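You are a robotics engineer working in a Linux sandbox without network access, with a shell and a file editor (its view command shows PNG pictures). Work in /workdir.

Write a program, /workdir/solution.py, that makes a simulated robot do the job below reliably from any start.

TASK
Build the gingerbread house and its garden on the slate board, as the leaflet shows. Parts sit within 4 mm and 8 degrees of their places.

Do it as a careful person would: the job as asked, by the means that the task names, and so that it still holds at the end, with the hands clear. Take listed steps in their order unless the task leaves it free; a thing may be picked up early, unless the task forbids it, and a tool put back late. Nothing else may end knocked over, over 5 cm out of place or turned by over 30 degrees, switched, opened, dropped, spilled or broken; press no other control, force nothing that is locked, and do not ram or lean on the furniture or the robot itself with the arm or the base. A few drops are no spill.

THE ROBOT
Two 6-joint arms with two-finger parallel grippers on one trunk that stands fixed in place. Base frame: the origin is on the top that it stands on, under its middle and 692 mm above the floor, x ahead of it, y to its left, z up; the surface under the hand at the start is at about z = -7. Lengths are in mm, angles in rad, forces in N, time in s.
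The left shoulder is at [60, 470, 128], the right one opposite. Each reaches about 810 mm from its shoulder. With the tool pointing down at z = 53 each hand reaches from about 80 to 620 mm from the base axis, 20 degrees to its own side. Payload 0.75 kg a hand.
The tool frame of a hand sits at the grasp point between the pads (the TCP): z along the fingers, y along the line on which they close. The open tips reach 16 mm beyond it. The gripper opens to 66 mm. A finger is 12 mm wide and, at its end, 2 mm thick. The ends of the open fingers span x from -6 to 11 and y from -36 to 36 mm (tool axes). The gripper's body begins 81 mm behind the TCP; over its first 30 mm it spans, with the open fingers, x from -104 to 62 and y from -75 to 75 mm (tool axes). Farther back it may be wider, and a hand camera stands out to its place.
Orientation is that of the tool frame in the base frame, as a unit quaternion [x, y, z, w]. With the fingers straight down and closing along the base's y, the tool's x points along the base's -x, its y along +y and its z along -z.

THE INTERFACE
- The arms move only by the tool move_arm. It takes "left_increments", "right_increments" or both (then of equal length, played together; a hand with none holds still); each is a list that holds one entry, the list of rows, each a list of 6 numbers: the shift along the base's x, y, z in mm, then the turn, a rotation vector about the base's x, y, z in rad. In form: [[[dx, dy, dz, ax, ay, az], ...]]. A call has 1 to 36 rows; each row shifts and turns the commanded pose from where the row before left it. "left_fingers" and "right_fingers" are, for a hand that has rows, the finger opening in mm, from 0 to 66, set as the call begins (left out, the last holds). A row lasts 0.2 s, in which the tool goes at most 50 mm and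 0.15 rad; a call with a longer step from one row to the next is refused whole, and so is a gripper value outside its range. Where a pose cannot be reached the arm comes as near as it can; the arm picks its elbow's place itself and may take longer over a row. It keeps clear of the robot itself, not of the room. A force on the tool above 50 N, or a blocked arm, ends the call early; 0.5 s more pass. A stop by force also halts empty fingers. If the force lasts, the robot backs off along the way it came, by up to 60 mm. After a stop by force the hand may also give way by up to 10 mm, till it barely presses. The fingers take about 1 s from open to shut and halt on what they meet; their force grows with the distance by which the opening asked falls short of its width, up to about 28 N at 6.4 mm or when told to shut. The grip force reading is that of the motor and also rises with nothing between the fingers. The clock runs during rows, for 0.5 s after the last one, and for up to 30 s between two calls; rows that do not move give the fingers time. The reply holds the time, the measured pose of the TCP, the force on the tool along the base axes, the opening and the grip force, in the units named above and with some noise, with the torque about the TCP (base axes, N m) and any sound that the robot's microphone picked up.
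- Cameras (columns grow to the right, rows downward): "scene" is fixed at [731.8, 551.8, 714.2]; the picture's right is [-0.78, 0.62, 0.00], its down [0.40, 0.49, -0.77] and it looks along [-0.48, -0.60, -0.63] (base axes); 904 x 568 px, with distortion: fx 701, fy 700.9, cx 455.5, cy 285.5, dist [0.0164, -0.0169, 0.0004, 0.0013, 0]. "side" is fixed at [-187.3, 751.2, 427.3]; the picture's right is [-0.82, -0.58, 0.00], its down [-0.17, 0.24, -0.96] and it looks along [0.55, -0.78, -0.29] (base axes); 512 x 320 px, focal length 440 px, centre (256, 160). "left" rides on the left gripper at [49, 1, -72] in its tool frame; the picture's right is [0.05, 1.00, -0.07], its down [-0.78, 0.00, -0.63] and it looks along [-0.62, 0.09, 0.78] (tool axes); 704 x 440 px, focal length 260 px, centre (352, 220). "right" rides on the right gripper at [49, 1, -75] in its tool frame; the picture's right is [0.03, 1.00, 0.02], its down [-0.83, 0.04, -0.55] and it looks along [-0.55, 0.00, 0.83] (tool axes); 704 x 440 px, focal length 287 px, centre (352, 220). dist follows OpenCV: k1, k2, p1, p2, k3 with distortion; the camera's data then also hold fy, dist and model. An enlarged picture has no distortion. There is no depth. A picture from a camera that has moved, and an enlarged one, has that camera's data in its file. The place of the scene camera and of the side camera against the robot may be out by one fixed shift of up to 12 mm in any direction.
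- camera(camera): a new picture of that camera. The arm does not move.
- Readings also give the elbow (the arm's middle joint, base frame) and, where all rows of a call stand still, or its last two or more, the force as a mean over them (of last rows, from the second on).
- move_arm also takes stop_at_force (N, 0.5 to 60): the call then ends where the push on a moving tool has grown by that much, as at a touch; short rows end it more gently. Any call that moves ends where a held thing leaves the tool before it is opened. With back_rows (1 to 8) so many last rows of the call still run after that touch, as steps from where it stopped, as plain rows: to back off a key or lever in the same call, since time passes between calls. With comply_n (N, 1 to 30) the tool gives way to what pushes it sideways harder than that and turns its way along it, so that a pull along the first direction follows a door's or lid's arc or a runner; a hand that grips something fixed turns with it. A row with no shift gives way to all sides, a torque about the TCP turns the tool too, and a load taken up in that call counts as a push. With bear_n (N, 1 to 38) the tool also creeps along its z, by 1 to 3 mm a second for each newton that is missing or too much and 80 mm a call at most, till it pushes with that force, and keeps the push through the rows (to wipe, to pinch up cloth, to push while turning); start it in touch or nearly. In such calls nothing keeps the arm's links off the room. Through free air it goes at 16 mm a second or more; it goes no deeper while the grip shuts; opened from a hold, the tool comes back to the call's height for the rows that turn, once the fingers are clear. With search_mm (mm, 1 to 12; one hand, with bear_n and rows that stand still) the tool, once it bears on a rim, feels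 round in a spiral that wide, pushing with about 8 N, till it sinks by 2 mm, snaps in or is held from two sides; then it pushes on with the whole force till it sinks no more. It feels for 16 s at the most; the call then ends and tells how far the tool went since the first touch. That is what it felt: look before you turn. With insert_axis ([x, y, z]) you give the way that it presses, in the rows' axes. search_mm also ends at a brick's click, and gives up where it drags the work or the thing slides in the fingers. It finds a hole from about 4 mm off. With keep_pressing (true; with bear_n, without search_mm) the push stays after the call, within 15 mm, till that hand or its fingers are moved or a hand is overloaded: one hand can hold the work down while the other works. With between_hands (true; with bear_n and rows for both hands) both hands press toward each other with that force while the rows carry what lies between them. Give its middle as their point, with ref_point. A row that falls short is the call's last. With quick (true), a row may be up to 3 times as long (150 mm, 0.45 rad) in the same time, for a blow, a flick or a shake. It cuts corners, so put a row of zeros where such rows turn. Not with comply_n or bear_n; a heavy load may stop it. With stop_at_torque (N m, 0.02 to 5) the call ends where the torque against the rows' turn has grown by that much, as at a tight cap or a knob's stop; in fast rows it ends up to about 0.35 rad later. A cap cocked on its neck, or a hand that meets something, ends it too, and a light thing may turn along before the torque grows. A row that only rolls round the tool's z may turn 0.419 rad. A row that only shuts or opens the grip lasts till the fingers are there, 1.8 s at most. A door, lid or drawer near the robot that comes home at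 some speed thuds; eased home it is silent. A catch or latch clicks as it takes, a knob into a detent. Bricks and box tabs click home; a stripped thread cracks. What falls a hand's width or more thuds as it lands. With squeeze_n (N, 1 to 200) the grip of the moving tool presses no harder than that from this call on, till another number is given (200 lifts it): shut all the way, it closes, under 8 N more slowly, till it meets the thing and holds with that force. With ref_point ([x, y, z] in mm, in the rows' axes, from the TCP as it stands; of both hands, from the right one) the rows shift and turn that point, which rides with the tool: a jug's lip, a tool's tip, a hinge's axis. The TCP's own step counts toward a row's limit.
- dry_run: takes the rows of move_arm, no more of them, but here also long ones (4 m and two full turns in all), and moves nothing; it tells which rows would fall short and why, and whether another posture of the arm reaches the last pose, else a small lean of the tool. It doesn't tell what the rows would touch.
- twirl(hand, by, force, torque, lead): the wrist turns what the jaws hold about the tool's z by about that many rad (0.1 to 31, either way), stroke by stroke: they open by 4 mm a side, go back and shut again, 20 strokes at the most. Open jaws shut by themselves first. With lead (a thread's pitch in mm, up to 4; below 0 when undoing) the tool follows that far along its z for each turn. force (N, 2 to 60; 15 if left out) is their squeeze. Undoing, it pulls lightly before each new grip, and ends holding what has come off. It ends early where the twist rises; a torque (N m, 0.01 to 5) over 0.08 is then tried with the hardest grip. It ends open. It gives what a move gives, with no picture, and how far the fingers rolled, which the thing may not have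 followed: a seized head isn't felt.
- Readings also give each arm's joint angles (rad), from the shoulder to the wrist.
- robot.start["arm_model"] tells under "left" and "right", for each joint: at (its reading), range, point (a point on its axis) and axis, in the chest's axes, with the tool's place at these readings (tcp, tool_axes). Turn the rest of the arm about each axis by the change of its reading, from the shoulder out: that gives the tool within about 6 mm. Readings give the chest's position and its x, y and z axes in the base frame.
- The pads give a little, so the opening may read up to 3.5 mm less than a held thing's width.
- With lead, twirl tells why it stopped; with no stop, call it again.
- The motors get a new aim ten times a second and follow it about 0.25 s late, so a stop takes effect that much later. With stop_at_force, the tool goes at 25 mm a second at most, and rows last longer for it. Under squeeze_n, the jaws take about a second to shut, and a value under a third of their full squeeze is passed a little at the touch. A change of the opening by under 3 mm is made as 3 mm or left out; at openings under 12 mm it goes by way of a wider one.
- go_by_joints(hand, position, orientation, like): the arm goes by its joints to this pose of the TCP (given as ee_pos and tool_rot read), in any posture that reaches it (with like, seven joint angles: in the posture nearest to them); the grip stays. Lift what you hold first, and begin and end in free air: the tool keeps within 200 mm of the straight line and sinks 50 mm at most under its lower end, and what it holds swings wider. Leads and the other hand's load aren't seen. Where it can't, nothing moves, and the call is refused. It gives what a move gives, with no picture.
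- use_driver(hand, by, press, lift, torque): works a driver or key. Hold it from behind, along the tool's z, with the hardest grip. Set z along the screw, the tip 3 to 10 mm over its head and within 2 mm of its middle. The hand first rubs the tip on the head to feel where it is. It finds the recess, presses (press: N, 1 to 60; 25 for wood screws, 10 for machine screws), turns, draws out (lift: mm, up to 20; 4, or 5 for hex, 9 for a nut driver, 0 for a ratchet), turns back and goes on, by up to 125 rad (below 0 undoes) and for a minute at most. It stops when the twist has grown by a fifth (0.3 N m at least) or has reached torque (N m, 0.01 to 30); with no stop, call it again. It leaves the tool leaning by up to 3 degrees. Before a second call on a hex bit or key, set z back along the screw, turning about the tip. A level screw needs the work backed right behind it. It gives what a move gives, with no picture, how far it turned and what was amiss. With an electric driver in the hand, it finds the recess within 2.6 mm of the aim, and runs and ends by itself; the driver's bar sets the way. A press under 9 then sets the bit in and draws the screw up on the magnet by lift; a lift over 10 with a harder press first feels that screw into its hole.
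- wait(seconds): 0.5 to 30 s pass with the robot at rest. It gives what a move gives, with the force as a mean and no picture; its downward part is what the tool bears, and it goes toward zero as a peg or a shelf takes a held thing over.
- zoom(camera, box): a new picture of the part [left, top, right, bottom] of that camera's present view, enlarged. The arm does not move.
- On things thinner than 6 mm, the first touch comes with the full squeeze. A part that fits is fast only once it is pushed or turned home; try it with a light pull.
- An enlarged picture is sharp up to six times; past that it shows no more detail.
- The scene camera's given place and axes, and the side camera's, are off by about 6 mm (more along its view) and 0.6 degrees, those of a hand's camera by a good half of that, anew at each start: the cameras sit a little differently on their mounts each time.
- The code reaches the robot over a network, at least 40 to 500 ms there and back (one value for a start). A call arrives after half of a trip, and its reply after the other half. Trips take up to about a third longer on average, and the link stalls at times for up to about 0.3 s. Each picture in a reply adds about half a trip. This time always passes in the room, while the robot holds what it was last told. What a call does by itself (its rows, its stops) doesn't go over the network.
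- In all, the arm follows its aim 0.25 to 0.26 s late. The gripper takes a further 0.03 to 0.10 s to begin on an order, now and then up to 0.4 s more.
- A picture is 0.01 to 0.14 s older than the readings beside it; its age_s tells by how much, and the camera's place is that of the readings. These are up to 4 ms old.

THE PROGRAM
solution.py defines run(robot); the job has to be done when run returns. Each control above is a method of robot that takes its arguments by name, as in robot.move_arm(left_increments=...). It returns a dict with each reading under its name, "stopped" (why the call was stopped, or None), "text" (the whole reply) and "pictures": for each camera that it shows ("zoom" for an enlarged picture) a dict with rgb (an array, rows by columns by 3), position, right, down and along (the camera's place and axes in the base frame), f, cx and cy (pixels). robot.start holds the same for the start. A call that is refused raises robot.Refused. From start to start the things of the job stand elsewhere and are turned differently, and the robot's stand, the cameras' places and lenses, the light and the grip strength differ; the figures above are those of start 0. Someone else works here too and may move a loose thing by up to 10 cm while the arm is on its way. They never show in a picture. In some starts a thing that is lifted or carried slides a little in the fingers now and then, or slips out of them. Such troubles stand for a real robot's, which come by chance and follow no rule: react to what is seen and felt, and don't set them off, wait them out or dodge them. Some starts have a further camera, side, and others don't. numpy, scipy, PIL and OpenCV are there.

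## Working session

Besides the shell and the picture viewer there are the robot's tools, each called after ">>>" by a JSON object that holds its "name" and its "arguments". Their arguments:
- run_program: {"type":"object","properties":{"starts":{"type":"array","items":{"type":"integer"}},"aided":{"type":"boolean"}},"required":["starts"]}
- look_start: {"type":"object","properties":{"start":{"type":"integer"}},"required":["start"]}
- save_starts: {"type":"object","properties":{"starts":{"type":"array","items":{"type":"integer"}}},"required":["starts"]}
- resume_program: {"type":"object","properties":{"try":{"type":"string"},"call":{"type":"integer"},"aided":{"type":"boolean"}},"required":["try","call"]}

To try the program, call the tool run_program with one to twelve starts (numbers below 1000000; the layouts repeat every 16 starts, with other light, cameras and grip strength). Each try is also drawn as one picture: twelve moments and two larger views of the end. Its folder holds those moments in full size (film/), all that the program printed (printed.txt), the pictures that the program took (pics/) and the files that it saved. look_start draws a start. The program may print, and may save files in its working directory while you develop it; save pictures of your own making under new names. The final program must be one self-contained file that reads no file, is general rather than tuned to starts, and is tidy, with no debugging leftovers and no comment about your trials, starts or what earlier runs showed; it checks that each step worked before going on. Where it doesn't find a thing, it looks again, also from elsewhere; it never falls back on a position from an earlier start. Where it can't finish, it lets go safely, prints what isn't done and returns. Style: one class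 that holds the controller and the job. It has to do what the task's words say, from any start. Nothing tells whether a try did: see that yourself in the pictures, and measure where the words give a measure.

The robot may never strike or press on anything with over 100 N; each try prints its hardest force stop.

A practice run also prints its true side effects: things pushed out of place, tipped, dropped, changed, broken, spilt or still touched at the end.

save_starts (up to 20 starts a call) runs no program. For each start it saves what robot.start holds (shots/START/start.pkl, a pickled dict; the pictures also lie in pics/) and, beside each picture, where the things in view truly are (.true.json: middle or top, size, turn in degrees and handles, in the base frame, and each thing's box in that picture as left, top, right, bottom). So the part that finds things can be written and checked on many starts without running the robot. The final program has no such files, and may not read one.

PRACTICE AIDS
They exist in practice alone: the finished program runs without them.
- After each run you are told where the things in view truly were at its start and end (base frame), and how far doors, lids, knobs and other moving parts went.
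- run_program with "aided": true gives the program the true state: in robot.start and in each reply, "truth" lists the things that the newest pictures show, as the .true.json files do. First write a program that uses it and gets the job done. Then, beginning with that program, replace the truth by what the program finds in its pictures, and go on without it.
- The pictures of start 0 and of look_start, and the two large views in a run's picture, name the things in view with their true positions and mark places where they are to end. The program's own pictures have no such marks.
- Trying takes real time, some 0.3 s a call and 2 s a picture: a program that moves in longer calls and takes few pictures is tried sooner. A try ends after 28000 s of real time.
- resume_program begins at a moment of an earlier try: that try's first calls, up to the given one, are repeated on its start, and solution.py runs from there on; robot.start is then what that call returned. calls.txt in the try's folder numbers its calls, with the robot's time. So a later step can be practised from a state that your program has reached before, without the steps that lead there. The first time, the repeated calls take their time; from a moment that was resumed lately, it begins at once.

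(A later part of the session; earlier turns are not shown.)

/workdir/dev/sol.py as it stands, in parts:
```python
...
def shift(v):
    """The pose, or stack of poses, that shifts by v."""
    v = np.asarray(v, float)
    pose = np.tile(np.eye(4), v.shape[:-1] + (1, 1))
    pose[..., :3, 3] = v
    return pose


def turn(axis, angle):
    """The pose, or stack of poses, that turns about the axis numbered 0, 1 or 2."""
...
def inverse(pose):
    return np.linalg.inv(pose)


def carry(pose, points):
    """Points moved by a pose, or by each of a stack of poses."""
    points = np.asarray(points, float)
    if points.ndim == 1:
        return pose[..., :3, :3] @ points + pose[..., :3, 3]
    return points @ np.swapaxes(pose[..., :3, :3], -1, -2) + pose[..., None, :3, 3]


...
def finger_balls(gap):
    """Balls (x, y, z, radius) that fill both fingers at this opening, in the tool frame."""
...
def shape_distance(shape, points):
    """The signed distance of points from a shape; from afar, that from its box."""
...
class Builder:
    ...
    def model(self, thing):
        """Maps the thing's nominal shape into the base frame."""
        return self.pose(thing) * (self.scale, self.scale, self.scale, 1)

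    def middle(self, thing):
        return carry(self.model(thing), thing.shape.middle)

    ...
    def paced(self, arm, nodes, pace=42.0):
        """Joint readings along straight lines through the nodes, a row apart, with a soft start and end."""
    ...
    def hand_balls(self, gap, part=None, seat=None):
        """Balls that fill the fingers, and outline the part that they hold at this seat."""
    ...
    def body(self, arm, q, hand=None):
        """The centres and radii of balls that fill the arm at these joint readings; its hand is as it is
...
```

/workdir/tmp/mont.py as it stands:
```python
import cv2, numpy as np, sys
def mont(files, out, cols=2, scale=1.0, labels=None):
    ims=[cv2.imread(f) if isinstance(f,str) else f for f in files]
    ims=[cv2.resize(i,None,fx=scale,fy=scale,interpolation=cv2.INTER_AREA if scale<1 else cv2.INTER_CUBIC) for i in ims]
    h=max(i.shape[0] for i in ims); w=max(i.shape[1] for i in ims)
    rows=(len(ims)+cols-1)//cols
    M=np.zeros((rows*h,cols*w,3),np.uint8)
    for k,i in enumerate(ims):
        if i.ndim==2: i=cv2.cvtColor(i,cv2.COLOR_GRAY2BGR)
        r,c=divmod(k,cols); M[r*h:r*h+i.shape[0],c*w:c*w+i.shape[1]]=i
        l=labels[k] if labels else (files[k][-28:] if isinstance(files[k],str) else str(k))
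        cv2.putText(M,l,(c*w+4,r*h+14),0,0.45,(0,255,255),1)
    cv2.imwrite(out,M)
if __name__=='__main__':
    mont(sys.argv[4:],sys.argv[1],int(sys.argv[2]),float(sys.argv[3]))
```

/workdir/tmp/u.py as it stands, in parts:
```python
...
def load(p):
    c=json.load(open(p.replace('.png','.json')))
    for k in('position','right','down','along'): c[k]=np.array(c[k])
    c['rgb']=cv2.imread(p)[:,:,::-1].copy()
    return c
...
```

```bash
cd /workdir/runs && sed -n '160,204p' 014_start101/log.txt | grep -v 'lower r\|grasp r\|inhand\|set_down r' | cut -c1-140; ls 014_start101/v01[5-9]*.jpg 014_start101/film | tr '\n' ' '; python3 ../tmp/mont.py /workdir/tmp/a.png 3 0.6 014_start101/v0153l.jpg 014_start101/v0155r.jpg 014_start101/v0169s.jpg 014_start101/v0167l.jpg 014_start101/v0184l.jpg 014_start101/v0198l.jpg
```

```text
 153   206   20 PLAN lower tree half 1.7 [('right', '-10,66/-10')] [  0.   0.   0.   0.   0. 180.]
 154   211   20   travel right 16 gap 65.5 q [ 0.52 -0.23  2.24 -0.35  0.65  0.7 ]
 155   211   20     fuse ['r'] na:68/0.94/0.1 lo:104/0.62/0.3 up:72/0.78/0.3
 156   213   20   set_fingers right 6 gap 33.6 q [ 0.52 -0.23  2.24 -0.35  0.63  0.71]
 157   217   20   travel right 15 gap 17.7 q [ 0.26  0.29  1.55  0.14  1.33 -1.51]
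 158   217   20     fuse ['r'] na:78/0.77/0.1 lo:123/0.58/0.1 up:68/0.81/0.2
 161   221   20     settle r [-1.1  2.1 -8.7] left [-0.2  0.8 -0.   0.  -0.4 -0.2] P 0.6
 162   223   20   set_fingers right 6 gap 5.8 q [ 0.27  0.34  1.63  0.15  1.2  -1.54]
 165   228   20   make_way left 8 gap 66.1 q [-0.82  0.21  1.26 -0.01  0.65  0.37]
 166   231   20   travel right 12 gap 5.8 q [ 1.19  0.46  1.33  0.07  1.26 -0.79]
 167   234   21   travel left 13 gap 66.1 q [-0.76  0.24  1.56 -0.65  1.28  2.08]
 170   234   21     fuse ['l', 'r', 's'] bo:343/0.96/0.1 to:172/0.65/0.1 fe:176/0.85/0.5 lo*:220/0.96/0.8
 175   238   21     fuse ['l', 'r'] bo:192/0.94/0.1 to:94/0.66/0.1 fe:131/0.85/0.1 lo*:180/0.91/0.7
 180   241   21     fuse ['l', 'r'] bo:180/0.93/0.1 to:96/0.70/0.1 fe:133/0.83/0.1 lo*:137/0.90/0.9
 181   244   21   set_fingers right 6 gap 13.9 q [ 1.18  0.5   1.4   0.1   1.18 -0.82]
 182   245   21     withdraw r [ 0.6 -1.3  7.9] left [-0.3  0.2 -0.6 -0.1  0.  -0.1] P -8.9
 183   246   21     withdraw r [ 2.1 -5.3 32.9] left [ 0.4  0.5 -0.4 -0.3  0.2 -0.3] P -8.2
 184   246   21     fuse ['l'] bo:111/0.95/0.4 to:87/0.68/0.3 fe:114/0.90/0.3 lo:95/0.91/1.1
 184   246   21 DONE lower tree half [-0.5  0.4  0.6 -0.1 -0.1  0.4] scale 0.9709
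 184   246   23 PLAN upper tree half 1.4 [('right', '0,79/0')] [ 0.  0. 18.  0.  0.  0.]
 185   252   23   travel right 12 gap 66.1 q [ 0.99  0.2   1.94 -0.8   1.46  0.13]
 186   252   23     fuse ['r'] na:113/0.99/0.2 up:68/0.88/0.1 up:118/0.71/0.1
 187   254   23   set_fingers right 6 gap 34.5 q [ 0.99  0.2   1.94 -0.8   1.46  0.13]
 188   257   23   travel right 11 gap 18.3 q [ 0.43  0.07  1.8  -0.04  1.31 -1.29]
 189   257   23     fuse ['r'] na:197/0.88/0.4 up:73/0.81/0.4 up:108/0.66/0.4
 192   260   23     settle r [-0.5  0.6 -9.5] left [-0.7  0.5 -0.  -0.1  0.  -0.1] P 0.2
 193   263   23   set_fingers right 6 gap 6.1 q [ 0.43  0.13  1.87 -0.04  1.18 -1.3 ]
 196   268   23   travel right 12 gap 6.1 q [ 0.89  0.03  1.65 -0.05  1.5   0.5 ]
014_start101/v0153l.jpg 014_start101/v0155r.jpg 014_start101/v0158r.jpg 014_start101/v0168l.jpg 014_start101/v0169r.jpg 014_start101/v0170s.jpg 014_start101/v0174l.jpg 014_start101/v0175r.jpg 014_start101/v0179l.jpg 014_start101/v0180r.jpg 014_start101/v0184l.jpg 014_start101/v0186r.jpg 014_start101/v0189r.jpg 014_start101/v0198l.jpg 014_start101/v0199r.jpg  014_start101/film: 00_0s.png 01_20s.png 02_46s.png 03_67s.png 04_86s.png 05_105s.png 06_123s.png 07_148s.png 08_177s.png 09_217s.png 10_257s.png 11_293s.png [ WARN:0@0.021] global loadsave.cpp:275 findDecoder imread_('014_start101/v0169s.jpg'): can't open/read file: check file path/integrity
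[ WARN:0@0.021] global loadsave.cpp:275 findDecoder imread_('014_start101/v0167l.jpg'): can't open/read file: check file path/integrity
Traceback (most recent call last):
  File "/workdir/runs/../tmp/mont.py", line 15, in <module>
    mont(sys.argv[4:],sys.argv[1],int(sys.argv[2]),float(sys.argv[3]))
    ~~~~^^^^^^^^^^^^^^^^^^^^^^^^^^^^^^^^^^^^^^^^^^^^^^^^^^^^^^^^^^^^^^
  File "/workdir/runs/../tmp/mont.py", line 4, in mont
    ims=[cv2.resize(i,None,fx=scale,fy=scale,interpolation=cv2.INTER_AREA if scale<1 else cv2.INTER_CUBIC) for i in ims]
         ~~~~~~~~~~^^^^^^^^^^^^^^^^^^^^^^^^^^^^^^^^^^^^^^^^^^^^^^^^^^^^^^^^^^^^^^^^^^^^^^^^^^^^^^^^^^^^^^^
cv2.error: OpenCV(4.12.0) /io/opencv/modules/imgproc/src/resize.cpp:4208: error: (-215:Assertion failed) !ssize.empty() in function 'resize'
```

View /workdir/tmp/a.png

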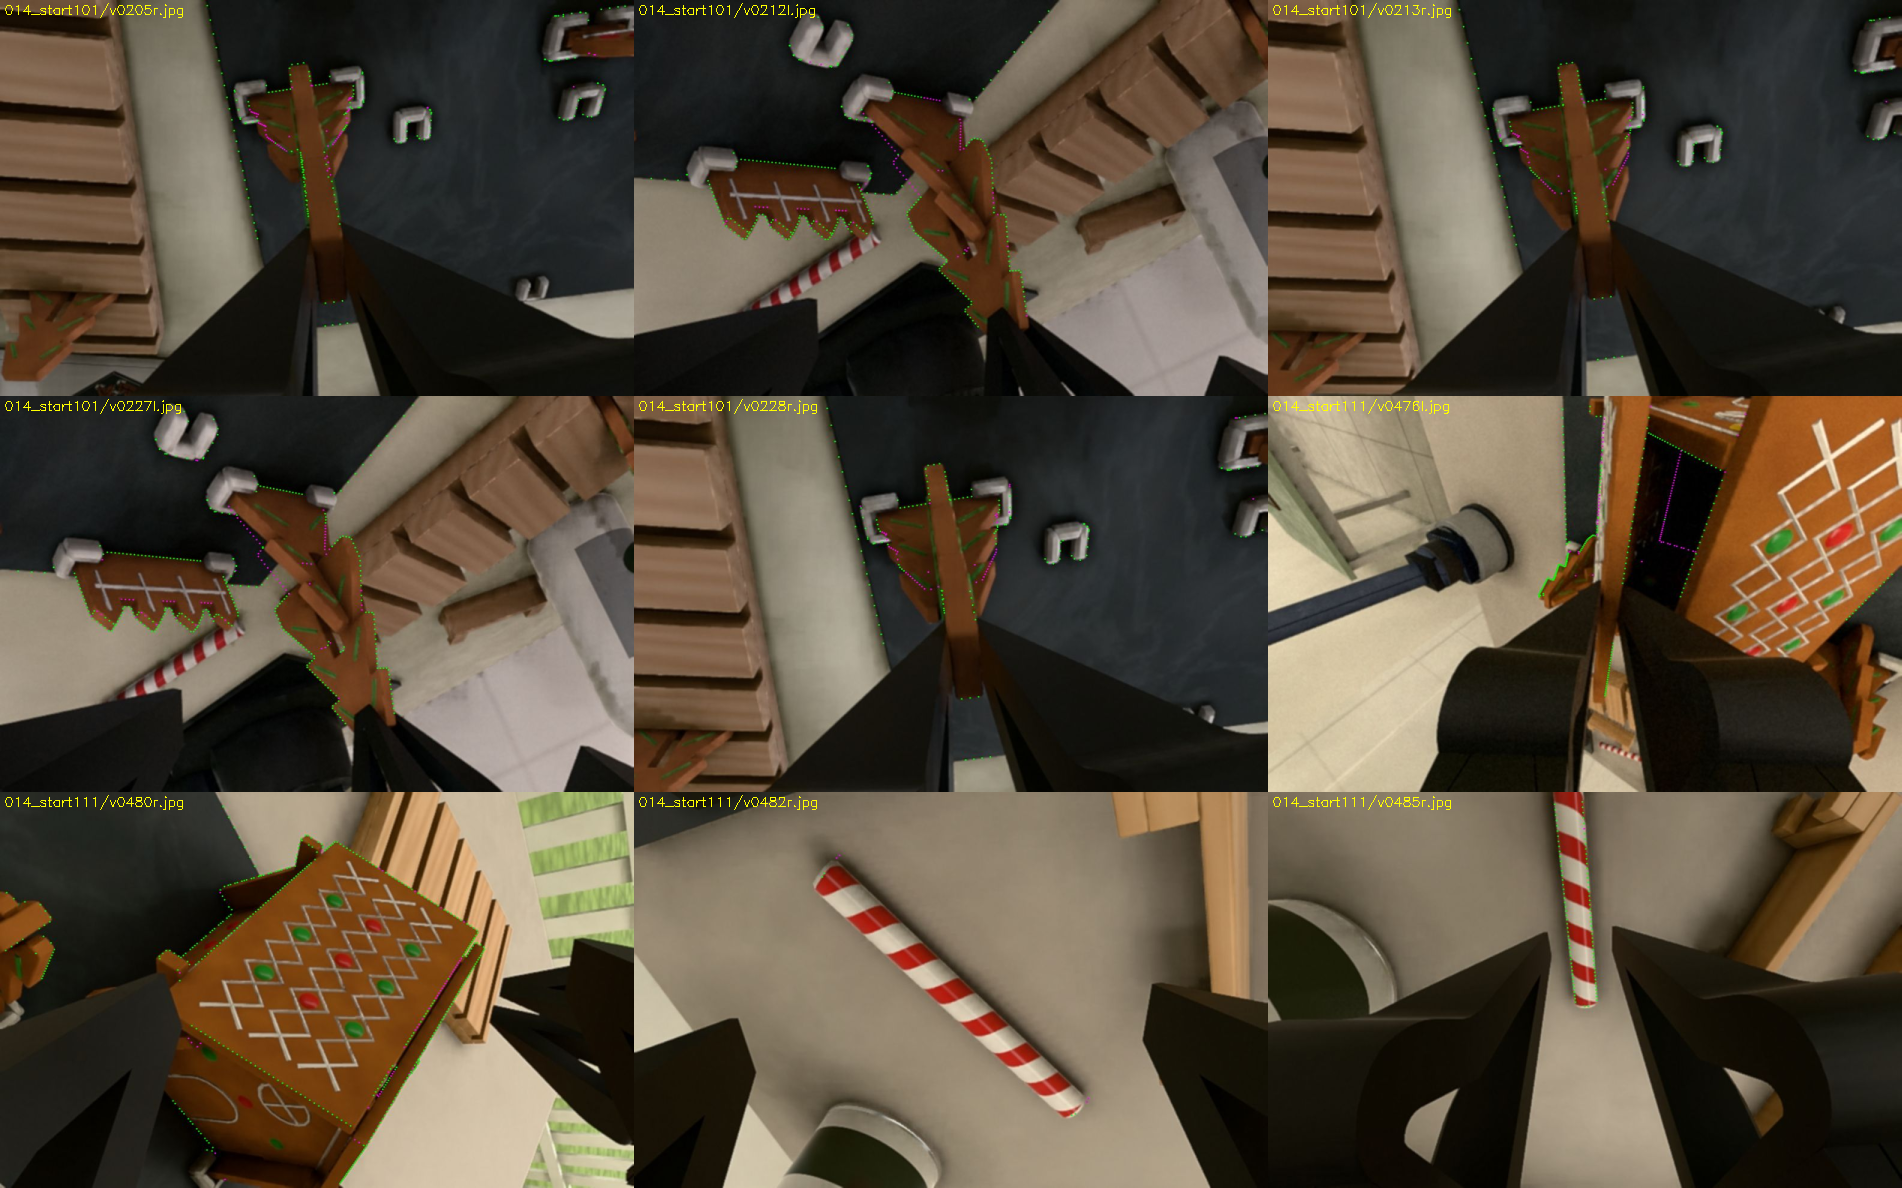

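```bash
cd /workdir/dev && cat >> dbg.py <<'E'
def state(run,n):
    import gzip; fs=sorted(glob.glob(f'/workdir/runs/{run}/st_*.gz')); f=[x for x in fs if int(x.split('st_')[-1][:4])<=n][-1]
    b,x=pickle.load(gzip.open(f)); b.__class__=Builder; b.extra=x; return b
def moves(run): return pickle.load(open(f'/workdir/runs/{run}/moves.pkl','rb'))
E
python3 - <<'E'
from dbg import *
b=state('014_start101',153); tree=[p.part for p in b.places if p.part and 'lower' in p.kind][0]; print(b.middle(tree))
for m in moves('014_start101'):
    if 153<m['n']<198 and m['who'] in('travel','make_way'):
        a=b.arms[m['arm']=='right']; Q=np.linspace(m['q0'],m['goal'],80); hand=finger_balls(66 if m['n'] in(154,185,165,167,197) else 30)
        if m['held']: hand=b.hand_balls(6,tree,inverse(shift((0,0,66 if 'lower' in m['held'] else 79))@turn(1,np.pi)@shift(-PAD)))
        c,r=b.body(a,Q,hand); d=(shape_distance(tree.shape,carry(inverse(b.model(tree)),c))-r).min(1); a.q=m['q0']
        print(m['n'],a.name,m['held'],'min %.0f at %d'%(d.min(),d.argmin()),'rows',m['rows'],len(b.paced(a,[m['goal']])))
E
cd ../runs; python3 ../tmp/mont.py /workdir/tmp/a.png 3 0.42 014_start101/v0153l.jpg 014_start101/v0170s.jpg 014_start101/v0198l.jpg
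```

```text
[ 287.6 -193.3   41.6]
154 right None min 25 at 15 rows 16 16
157 right None min 116 at 0 rows 15 15
165 left None min 117 at 0 rows 8 8
166 right lower tree half min 88 at 53 rows 12 12
167 left None min 243 at 79 rows 13 13
185 right None min -7 at 58 rows 12 11
188 right None min 28 at 0 rows 11 10
196 right upper tree half min 18 at 72 rows 12 12
197 left None min 181 at 79 rows 6 6
```

```bash
cd /workdir; ls; ls src dev tmp | head -100; wc -l src/*.py; cat build.sh
```

```text
build.sh
dev
pics
runs
shots
solution.py
src
start0
tmp
dev:
__pycache__
dbg.py
kin.py
off.py
planoff.py
probe.py
probe_fric.py
probe_geo.py
probe_survey.py
sol.py
solution_dev.py
vis0.py

src:
10_math.py
20_shapes.py
30_image.py
40_state.py
50_see.py
60_find.py
70_move.py
80_plan.py
90_job.py

tmp:
__pycache__
a.png
b.png
cal.py
cal2.pkl
cal2.py
col.py
ed.py
fitparts.py
fitshape.py
fr.py
fr2.py
fr3.py
fr4.py
fr5.py
maps.py
mont.py
plot.py
pnp.pkl
pnp.py
rectall.py
st100.pkl
st101.pkl
st102.pkl
st103.pkl
st104.pkl
st105.pkl
st106.pkl
st107.pkl
st108.pkl
st109.pkl
st110.pkl
st111.pkl
st96.pkl
st97.pkl
st98.pkl
st99.pkl
u.py
views.pkl
  212 src/10_math.py
  201 src/20_shapes.py
  146 src/30_image.py
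  205 src/40_state.py
  186 src/50_see.py
  199 src/60_find.py
  185 src/70_move.py
  117 src/80_plan.py
  161 src/90_job.py
 1612 total
#!/bin/sh
cat /workdir/src/*.py > /workdir/dev/sol.py
```

```bash
cd /workdir; cat src/00* src/10_math.py src/20_shapes.py
```

```text
"""Builds the gingerbread house and its garden on the slate board.

One Kalman filter holds the size of the kit, the errors of both arms and of the cameras, and the pose
of every thing. It is fed by matching the things' outlines to the pictures. Grips and paths are planned
against that model, and every part is guided into its place by sight and checked there.

Lengths are in mm and angles in rad. Poses are 4 x 4 matrices. Shapes are given at the kit's nominal
size; a biscuit's x runs along its foot, its y through its thickness and its z upwards.
"""
import itertools
from types import SimpleNamespace as Record

import cv2
import numpy as np
from scipy import ndimage
from scipy.optimize import linear_sum_assignment
from scipy.sparse.csgraph import dijkstra
from scipy.spatial import ConvexHull
from scipy.spatial.distance import cdist
from scipy.spatial.transform import Rotation

# ---------------------------------------------------------------------------------------------- poses

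X, Y, Z = np.eye(3)


def length(v):
    return np.linalg.norm(v, axis=-1)


def unit(v):
    return v / np.maximum(length(v), 1e-12)[..., None]


def dot(a, b):
    return (a * b).sum(-1)


def shift(v):
    """The pose, or stack of poses, that shifts by v."""
    v = np.asarray(v, float)
    pose = np.tile(np.eye(4), v.shape[:-1] + (1, 1))
    pose[..., :3, 3] = v
    return pose


def turn(axis, angle):
    """The pose, or stack of poses, that turns about the axis numbered 0, 1 or 2."""
    pose = np.tile(np.eye(4), np.shape(angle) + (1, 1))
    i, j = (axis + 1) % 3, (axis + 2) % 3
    pose[..., i, i] = pose[..., j, j] = np.cos(angle)
    pose[..., j, i] = np.sin(angle)
    pose[..., i, j] = -pose[..., j, i]
    return pose


def twist(v):
    """The pose, or stack of poses, of a shift and a rotation vector."""
    v = np.array(v, float)
    pose = shift(v[..., :3])
    pose[..., :3, :3] = Rotation.from_rotvec(v[..., 3:]).as_matrix()
    return pose


def step_between(a, b):
    """The shift and the rotation vector, in the outer axes, that lead from pose a to pose b."""
    rotation = Rotation.from_matrix(b[..., :3, :3] @ np.swapaxes(a[..., :3, :3], -1, -2))
    return np.concatenate([b[..., :3, 3] - a[..., :3, 3], rotation.as_rotvec()], -1)


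def blend(a, b, shares):
    """Poses on the straight way from pose a to pose b."""
    return shift(a[:3, 3]) @ twist(np.outer(shares, step_between(a, b))) @ shift(-a[:3, 3]) @ a


def inverse(pose):
    return np.linalg.inv(pose)


def carry(pose, points):
    """Points moved by a pose, or by each of a stack of poses."""
    points = np.asarray(points, float)
    if points.ndim == 1:
        return pose[..., :3, :3] @ points + pose[..., :3, 3]
    return points @ np.swapaxes(pose[..., :3, :3], -1, -2) + pose[..., None, :3, 3]


def adjoint(pose):
    """Maps a small twist in the pose's own frame to the same motion in the base frame."""
    axes = pose[:3, :3]
    out = np.zeros((6, 6))
    out[:3, :3] = out[3:, 3:] = axes
    out[:3, 3:] = np.cross(pose[:3, 3], axes.T).T
    return out


def among(thing, things):
    return any(thing is other for other in things)


def corners(low, high):
    return np.array(list(itertools.product(*zip(low, high))), float)


# ---------------------------------------------------------------------------------------------- robot

SHOULDER = np.array([60.0, 470.0, 128.1])
UPPER_ARM, FOREARM, HAND = np.array([60.0, 0.0, 300.0]), 300.0, 199.8
JOINT_AXES = (2, 1, 1, 2, 1, 2)
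JOINT_LOW = np.array([-2.6, -0.65, 0.36, -2.6, 0.25, -3.0])
JOINT_HIGH = np.array([2.6, 1.17, 2.85, 2.6, 2.14, 3.0])
PAD = np.array([4.2, 0.0, 9.0])  # the middle of the pads in the tool frame
FINGER = np.array([[16.5, -1, 9.5, 0, 2], [-20, -13, 20, 2.5, 19], [-45, -22, 35, 4.3, 27],
                   [-72, -18, 28, 5, 28]])  # sections: z, from x, to x, from y, to y
LINK_BOXES = [(0, (-75, -75, -135), (75, 75, -45)), (0, (-45, -55, -45), (45, 55, 35)),
              (1, (-22, -35, 0), (22, 35, 300)), (1, (-22, -50, 275), (85, 50, 325)),
              (2, (-25, -38, -25), (25, 38, 320)), (4, (-38, -36, -15), (38, 36, 68)),
              (5, (-38, -20, -132), (20, 20, -97)), (5, (-16, -77, -98), (24, 77, -72)),
              (5, (-110, -23, -137), (-38, 23, -95)), (5, (24, -11, -94), (63, 11, -70))]
LINK_BALLS = np.array([(0, 0, 0, -90, 85), (0, 0, 0, 0, 60), (2, 0, 0, 0, 58)]
                      + [(1, 0, 0, z, 42) for z in (90, 160, 230, 295)]
                      + [(2, 0, 0, z, 40) for z in (60, 110, 160, 210, 255, 300)]
                      + [(5, 4, y, -85, 24) for y in range(-63, 64, 21)]
                      + [(5, 52, 0, -82, 14), (5, 35, 0, -84, 10), (5, -85, 0, -116, 34), (5, -50, 0, -120, 24),
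                         (5, -8, 0, -115, 36), (5, 0, 0, -155, 44)], float)  # link, x, y, z, radius
FIRST_MOVING, FIRST_FOREARM, FIRST_HAND = 2, 7, 13  # among those balls
HAND_OUTLINE = [(-1, 16.5), (9.5, 16.5), (20, -20), (35, -45), (35, -70), (63, -70), (63, -94), (42, -104), (42, -200),
                (-42, -200), (-42, -137), (-110, -137), (-110, -95), (-38, -95), (-22, -72), (-22, -45), (-13, -20)]
JOINT_REACH = np.array([450, 450, 350, 170, 220, 110])  # about how far a rad of each joint moves the hand
STIFFNESS = np.array([100, 105, 135, 27, 50, 20])  # of the joints, in N m a rad
SLACK = np.array([[2.2, 2, 1, 2.5, 3, 1.2], [0, 24, 8, 2, 5, 0]]) * 1e-3  # their lag from friction: bare, and by load
SAG = np.array([0, 33, 3, 13, 16, 0]) * 1e-3  # how far they sink below their command, by load
TARE = np.array([0, 0.83, 0.2, 0, 0, 0])  # what their torques read with neither friction nor touch, by load


def link_frames(q):
    """The six links' poses in the shoulder's frame, the tool last; q may be a stack."""
    q = np.asarray(q, float)
    frames = [turn(2, q[..., 0])]
    frames.append(frames[-1] @ turn(1, q[..., 1]))
    frames.append(frames[-1] @ shift(UPPER_ARM) @ turn(1, q[..., 2]))
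    frames.append(frames[-1] @ shift(FOREARM * Z) @ turn(2, q[..., 3]))
    frames.append(frames[-1] @ turn(1, q[..., 4]))
    frames.append(frames[-1] @ turn(2, q[..., 5]) @ shift(HAND * Z))
    return np.stack(frames, -3)


def solve_joints(tool):
    """Joint angles for a tool pose, or a stack of them, in the shoulder's frame."""
    wrist = tool[..., :3, 3] - HAND * tool[..., :3, 2]
    upper, crook = length(UPPER_ARM), np.arctan2(UPPER_ARM[0], UPPER_ARM[2])
    bend = np.arccos(np.clip((dot(wrist, wrist) - upper ** 2 - FOREARM ** 2) / (2 * upper * FOREARM), -1, 1))
    waist = np.arctan2(wrist[..., 1], wrist[..., 0])
    shoulder = (np.arctan2(length(wrist[..., :2]), wrist[..., 2]) - crook
                - np.arctan2(FOREARM * np.sin(bend), upper + FOREARM * np.cos(bend)))
    hand = turn(1, -shoulder - bend - crook) @ turn(2, -waist) @ tool
    return np.stack([waist, shoulder, bend + crook, np.arctan2(hand[..., 1, 2], hand[..., 0, 2]),
                     np.arccos(np.clip(hand[..., 2, 2], -1, 1)), np.arctan2(hand[..., 2, 1], -hand[..., 2, 0])], -1)


def joint_room(q):
    """How far the joints are from their nearest limit, or the gripper's housing from the forearm."""
    housing = JOINT_HIGH[4] - 0.36 * np.clip((np.abs(q[..., 5]) - 1.8) / 0.7, 0, 1) - q[..., 4]
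    return np.minimum(np.minimum(q - JOINT_LOW, JOINT_HIGH - q).min(-1), housing)


def joint_loads(q):
    """The share of its greatest gravity torque that each joint bears."""
    frames = link_frames(q)
    weight = carry(frames[..., 5, :, :], (-12, 0, -110))
    return np.stack([-np.cross(frames[..., i, :3, axis], weight - frames[..., i, :3, 3])[..., 2] / reach
                     for i, (axis, reach) in enumerate(zip(JOINT_AXES, (600, 600, 350, 90, 90, 90)))], -1)


def joint_slack(q):
    return SLACK[0] + SLACK[1] * np.abs(joint_loads(q))


def hull_planes(points):
    return np.unique(ConvexHull(points).equations.round(6), axis=0)


def finger_solids(side):
    """The bounding planes of the two convex pieces of a shut finger."""
    sections = [[(x, side * y, z) for x in (x0, x1) for y in (y0, y1)] for z, x0, x1, y0, y1 in FINGER]
    return [hull_planes(np.concatenate(sections[:2])), hull_planes(np.concatenate(sections[1:]))]


def finger_balls(gap):
    """Balls (x, y, z, radius) that fill both fingers at this opening, in the tool frame."""
    balls = []
    for z in (15.3, 12.5, 9, 4, -2, -10, -20, -33, -47, -62):
        x0, x1, y0, y1 = (np.interp(-z, -FINGER[:, 0], column) for column in FINGER.T[1:])
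        radius = (y1 - y0) / 2
        for x, side in itertools.product(np.linspace(x0 + 0.8 * radius, x1 - 0.8 * radius, 2 + (z > 0)), (-1, 1)):
            balls.append((x, side * (gap + y0 + y1) / 2, z, radius))
    return np.array(balls)


LINK_SOLIDS = [(link, hull_planes(corners(low, high))) for link, low, high in LINK_BOXES]
FINGER_SOLIDS = [(side, planes) for side in (-1, 1) for planes in finger_solids(side)]


def crosses(planes, start, ends, margin):
    """Whether the lines from start to the ends run into a convex solid that is grown by the margin."""
    outside = planes[:, :3] @ start + planes[:, 3] - margin
    rate = planes[:, :3] @ (ends - start).T + 1e-12
    at = -outside[:, None] / rate
    enter, leave = np.where(rate < 0, at, -np.inf).max(0), np.where(rate > 0, at, np.inf).min(0)
    return (enter < leave) & (enter > 0) & (enter < 1)


# --------------------------------------------------------------------------------------------- shapes

TABLE, GINGER, WOOD, CLIP, SLATE, SUGAR = range(6)
THICK, SLAB, CLIP_HEIGHT, RACK_FLOOR, RACK_TOP, CANDY_RADIUS = 6.0, 10.0, 9.0, 14.0, 28.0, 6.0
FIELD_RIM, FIELD_GRAIN = 40, 2  # a prism's distance field reaches this far and has so many cells a mm


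def prism(polygon, thick, stuff, frame=np.eye(4), bevel=0.4, spacing=2.0):
    """A polygon in x and z, drawn out along y. Each edge sample holds its place, its direction and the
    normals of the two faces that meet there."""
    polygon = np.array(polygon, float)
    if cv2.contourArea(polygon.astype(np.float32), True) < 0:
        polygon = polygon[::-1]
    vertices = np.insert(polygon, 1, 0, axis=1)
    sides = np.roll(vertices, -1, 0) - vertices
    normals = np.cross(Y, unit(sides))

    def shares(span):
        count = max(1, int(span / spacing))
        return (np.arange(count) + 0.5) / count

    edges = []
    for i, (vertex, side) in enumerate(zip(vertices, sides)):
        edges += [(vertex + side * share + face * thick / 2, unit(side), normals[i], face)
                  for face in (-Y, Y) for share in shares(length(side))]
        if normals[i - 1] @ unit(side) < -0.1:
            edges += [(vertex + Y * thick * (share - 0.5), Y, normals[i - 1], normals[i]) for share in shares(thick)]
    edges = np.array(edges) @ frame[:3, :3].T
    edges[:, 0] += frame[:3, 3]
    low, high = vertices.min(0) - Y * thick / 2, vertices.max(0) + Y * thick / 2
    field = None
    if len(polygon) > 4:
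        xs, zs = (np.arange(low[i] - FIELD_RIM, high[i] + FIELD_RIM, 1 / FIELD_GRAIN) for i in (0, 2))
        contour = polygon.astype(np.float32)
        field = -np.array([[cv2.pointPolygonTest(contour, (x, z), True) for z in zs] for x in xs])
    return Record(edges=edges, low=low, high=high, field=field, back=inverse(frame), stuff=stuff, bevel=bevel)


def block(middle, size, stuff, frame=np.eye(4), **finish):
    x, z = size[0] / 2, size[2] / 2
    return prism([(-x, -z), (x, -z), (x, z), (-x, z)], size[1], stuff, frame @ shift(middle), **finish)


def polygon_distance(solid, points):
    """The signed distance from a prism's polygon, for points in the prism's own frame."""
    if solid.field is None:
        beyond = np.maximum(solid.low - points, points - solid.high)[..., ::2]
        return length(np.maximum(beyond, 0)) + np.minimum(beyond.max(-1), 0)
    cells = np.rint((points - solid.low + FIELD_RIM)[..., ::2] * FIELD_GRAIN).astype(int)
    cells = np.clip(cells, 0, np.array(solid.field.shape) - 1)
    return solid.field[cells[..., 0], cells[..., 1]]


def shape_distance(shape, points):
    """The signed distance of points from a shape; from afar, that from its box."""
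    out = length(np.maximum(np.maximum(shape.low - points, points - shape.high), 0))
    near = out < FIELD_RIM
    if near.any():
        points, best = points[near], np.inf
        for solid in shape.bulk:
            local = carry(solid.back, points)
            flat, across = polygon_distance(solid, local), np.abs(local[:, 1]) - solid.high[1]
            outside = np.hypot(np.maximum(flat, 0), np.maximum(across, 0))
            best = np.minimum(best, outside + np.minimum(np.maximum(flat, across), 0))
        out[near] = best
    return out


def box_span(low, high, start, rays):
    """Which rays meet a box, and at what multiples of themselves they enter and leave it."""
    rays = rays.T + 1e-12
    a, b = (low - start)[:, None] / rays, (high - start)[:, None] / rays
    enter, leave = np.minimum(a, b).max(0), np.maximum(a, b).min(0)
    met = np.flatnonzero((enter < leave) & (leave > 0))
    return met, enter[met], leave[met]


def shape_hits(shape, start, rays):
    """At what multiple of itself each ray first meets a shape, and the stuff that it meets."""
    first, stuff = np.full(len(rays), np.inf), np.full(len(rays), TABLE)
    near = box_span(shape.low, shape.high, start, rays)[0]
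    for solid in shape.solids if len(near) else ():
        origin, local = carry(solid.back, start), rays[near] @ solid.back[:3, :3].T
        met, enter, leave = box_span(solid.low, solid.high, origin, local)
        if len(met) and solid.field is not None:
            at = enter[:, None] + (leave - enter)[:, None] * np.linspace(0, 1, 16)
            inside = polygon_distance(solid, origin + at[..., None] * local[met, None]) < 0
            enter = np.where(inside, at, np.inf).min(1)
        closer = enter < first[near[met]]
        first[near[met][closer]], stuff[near[met][closer]] = enter[closer], solid.stuff
    return first, stuff


def make_shape(solids, bulk=None, **more):
    """A rigid set of prisms; bulk is a coarser set that is used for clearances."""
    counts = [len(solid.edges) for solid in solids]
    box = np.concatenate([carry(inverse(solid.back), corners(solid.low, solid.high)) for solid in solids])
    return Record(solids=solids, bulk=bulk or solids, low=box.min(0), high=box.max(0),
                  middle=(box.min(0) + box.max(0)) / 2, edges=np.concatenate([solid.edges for solid in solids]),
                  stuff=np.repeat([solid.stuff for solid in solids], counts),
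                  bevel=np.repeat([solid.bevel for solid in solids], counts), **more)


def rim_balls(polygon, radius, spacing):
    """Balls (x, y, z, radius) along a polygon in x and z."""
    points = np.concatenate([np.linspace(a, b, int(length(b - a) / spacing) + 1, endpoint=False)
                             for a, b in zip(polygon, np.roll(polygon, -1, 0))])
    return np.insert(points, (1, 2), (0, radius), axis=1)


def biscuit(half, holds):
    """A biscuit from the right half of its outline; holds are the spots (x, z) fit for the pads."""
    polygon = np.array(half + [(-x, z) for x, z in half[::-1] if x > 0], float)
    hull = polygon[ConvexHull(polygon).vertices]
    return make_shape([prism(polygon, THICK, GINGER)], holds=holds + [(-x, z) for x, z in holds if x > 0],
                      rim=rim_balls(hull - THICK / 2 * unit(hull - hull.mean(0)), THICK / 2, 13))


def slot(x, mouth, end):
    """The outline of a chamfered slot, from its left lip to its right one."""
    lip = mouth + 2.2 * np.sign(end - mouth)
    return [(x - 5.5, mouth), (x - 3.9, lip), (x - 3.9, end), (x + 3.9, end), (x + 3.9, lip), (x + 5.5, mouth)]


def rack_shape(width, pitch, contents, gap=7.6):
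    slots = (np.arange(len(contents)) - (len(contents) - 1) / 2) * pitch
    end = slots[-1] + 14
    solids = [block((0, 0, RACK_FLOOR / 2), (width, 2 * end, RACK_FLOOR), WOOD, spacing=5, bevel=1.0)]
    for y0, y1 in zip(np.r_[-end, slots + gap / 2], np.r_[slots - gap / 2, end]):
        solids.append(block((0, (y0 + y1) / 2, (RACK_FLOOR + RACK_TOP) / 2), (width, y1 - y0, RACK_TOP - RACK_FLOOR),
                            WOOD, spacing=5, bevel=1.0))
    return make_shape(solids, [block((0, 0, RACK_TOP / 2), (width, 2 * end, RACK_TOP), WOOD, spacing=50)],
                      slots=slots, contents=contents)


def standing(x, y, quarter=0):
    return shift((x, y, SLAB)) @ turn(2, quarter * np.pi / 2)


def sloping(side):
    return standing(0, 40, side) @ shift(135 * Z) @ turn(0, -np.pi / 4) @ shift((0, -THICK / 2, -88.9))


# The leaflet's steps: each part's kind, its place on the board, and how high above that place its foot
# meets a clip or a slot on the way down.
LEAFLET = [
    [("toadstool", standing(-42, -62), (9,))] + [("fence", standing(x, -108), (9,)) for x in (-68, 68)],
    [("lower tree half", standing(x, -52), (9,)) for x in (-110, 110)],
    [("upper tree half", standing(x, -52, 1), (84, 42)) for x in (-110, 110)],
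    [("side wall", standing(x, 40, 1), (9,)) for x in (-48, 48)],
    [("gable", standing(0, y), (80, 40)) for y in (-12, 92)],
    [("roof panel", sloping(side), ()) for side in (-1, 1)],
    [("candy stick", standing(0, 40, 1) @ shift(136.2 * Z), ())],
]
# Poses against their places at which parts may be let go where the fingers have no room to follow them home.
RELEASES = {"upper tree half": shift(np.outer((0, 9, 15, 18), Z)),
            "roof panel": shift(Z) @ turn(0, np.radians([1, 5, 8, 11, 14]))}
CLIPPED = {"toadstool": 14.4, "fence": 40.4, "lower tree half": 28.4, "side wall": 70.4}  # middle to clip's end


def board_shape():
    slab = block((0, 0, SLAB / 2), (300, 250, SLAB), SLATE, spacing=6, bevel=1.5)
    solids, bulk, clips = [slab], [slab], []
    for (kind, place, _), half_turn in itertools.product(itertools.chain(*LEAFLET), (0, np.pi)):
        if kind in CLIPPED:
            frame = place @ turn(2, half_turn) @ shift((CLIPPED[kind], 0, CLIP_HEIGHT / 2))
            bars = [((2.9, 0, 0), (5.8, 19.9))] + [((-2.75, y, 0), (16.9, 6.6)) for y in (-6.75, 6.75)]
            solids += [block(at, size + (CLIP_HEIGHT,), CLIP, frame, spacing=4, bevel=2.5) for at, size in bars]
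            bulk.append(block((-2.75, 0, 0), (16.9, 20, CLIP_HEIGHT), CLIP, frame, spacing=50))
            clips.append(carry(frame, (-2, 0, 1.5)))
    return make_shape(solids, bulk, clips=np.array(clips))


def kit_shapes():
    tree = [(28, 0), (28, 11), (15, 35), (23, 35), (11, 60), (18, 60), (9, 84)]
    cap = [(21 * np.cos(a), 26 + 21 * np.sin(a)) for a in np.arange(4) * np.pi / 8] + [(0, 47)]
    candy = block((0, 0, CANDY_RADIUS), (2 * CANDY_RADIUS, 130, 2 * CANDY_RADIUS), SUGAR, turn(2, np.pi / 2))
    shapes = {
        "fence": biscuit([(40, 0), (40, 32), (33, 40), (26, 32), (26, 26), (18, 26), (18, 32), (11, 40), (4, 32),
                          (4, 26)], [(11, 26.5), (32, 26.5)]),
        "toadstool": biscuit([(14, 0), (14, 13), (10, 13), (7, 26)] + cap, [(0, 35), (11, 35)]),
        "lower tree half": biscuit(tree + slot(0, 84, 42)[:2:-1], [(9.5, 66), (11, 43), (16, 12)]),
        "upper tree half": biscuit(slot(0, 0, 42)[3:] + tree, [(0, 79), (12, 67), (14, 43), (16, 12)]),
        "side wall": biscuit([(70, 0), (70, 80)] + slot(52, 80, 40)[::-1], [(0, 64), (34, 64), (63, 66), (58, 30)]),
        "gable": biscuit(slot(48, 0, 40) + [(65, 0), (65, 60), (77.8, 72.8), (70.7, 79.9), (62.9, 72.1), (0, 135)],
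                         [(0, 112), (20, 94), (44, 70), (53, 52)]),
        "roof panel": biscuit([(70, 0), (70, 88)], [(0, 80), (30, 80), (58, 77), (64.5, 62), (64.5, 44)]),
        "candy stick": make_shape([candy], holds=[(x, 9.5) for x in (0, -15, 15, -30, 30)],
                                  rim=np.array([(x, 0, CANDY_RADIUS, CANDY_RADIUS) for x in range(-60, 61, 10)])),
        "board": board_shape(),
        "wide rack": rack_shape(150, 43, 2 * ["side wall", "roof panel", "gable"]),
        "narrow rack": rack_shape(100, 40, ["toadstool"] + 2 * ["fence", "lower tree half", "upper tree half"]),
    }
    stick = shapes["candy stick"]  # its long edges are rounded off fully; of its ends only the rims' tips count
    lengthwise = np.abs(stick.edges[:, 1, 0]) > 0.5
    kept = lengthwise | (length(stick.edges[:, 0, 1:] - (0, CANDY_RADIUS)) < CANDY_RADIUS + 0.2)
    stick.edges, stick.stuff = stick.edges[kept], stick.stuff[kept]
    stick.bevel = np.where(lengthwise, CANDY_RADIUS, 0.5)[kept]
    return shapes

cat: 'src/00*': No such file or directory
```

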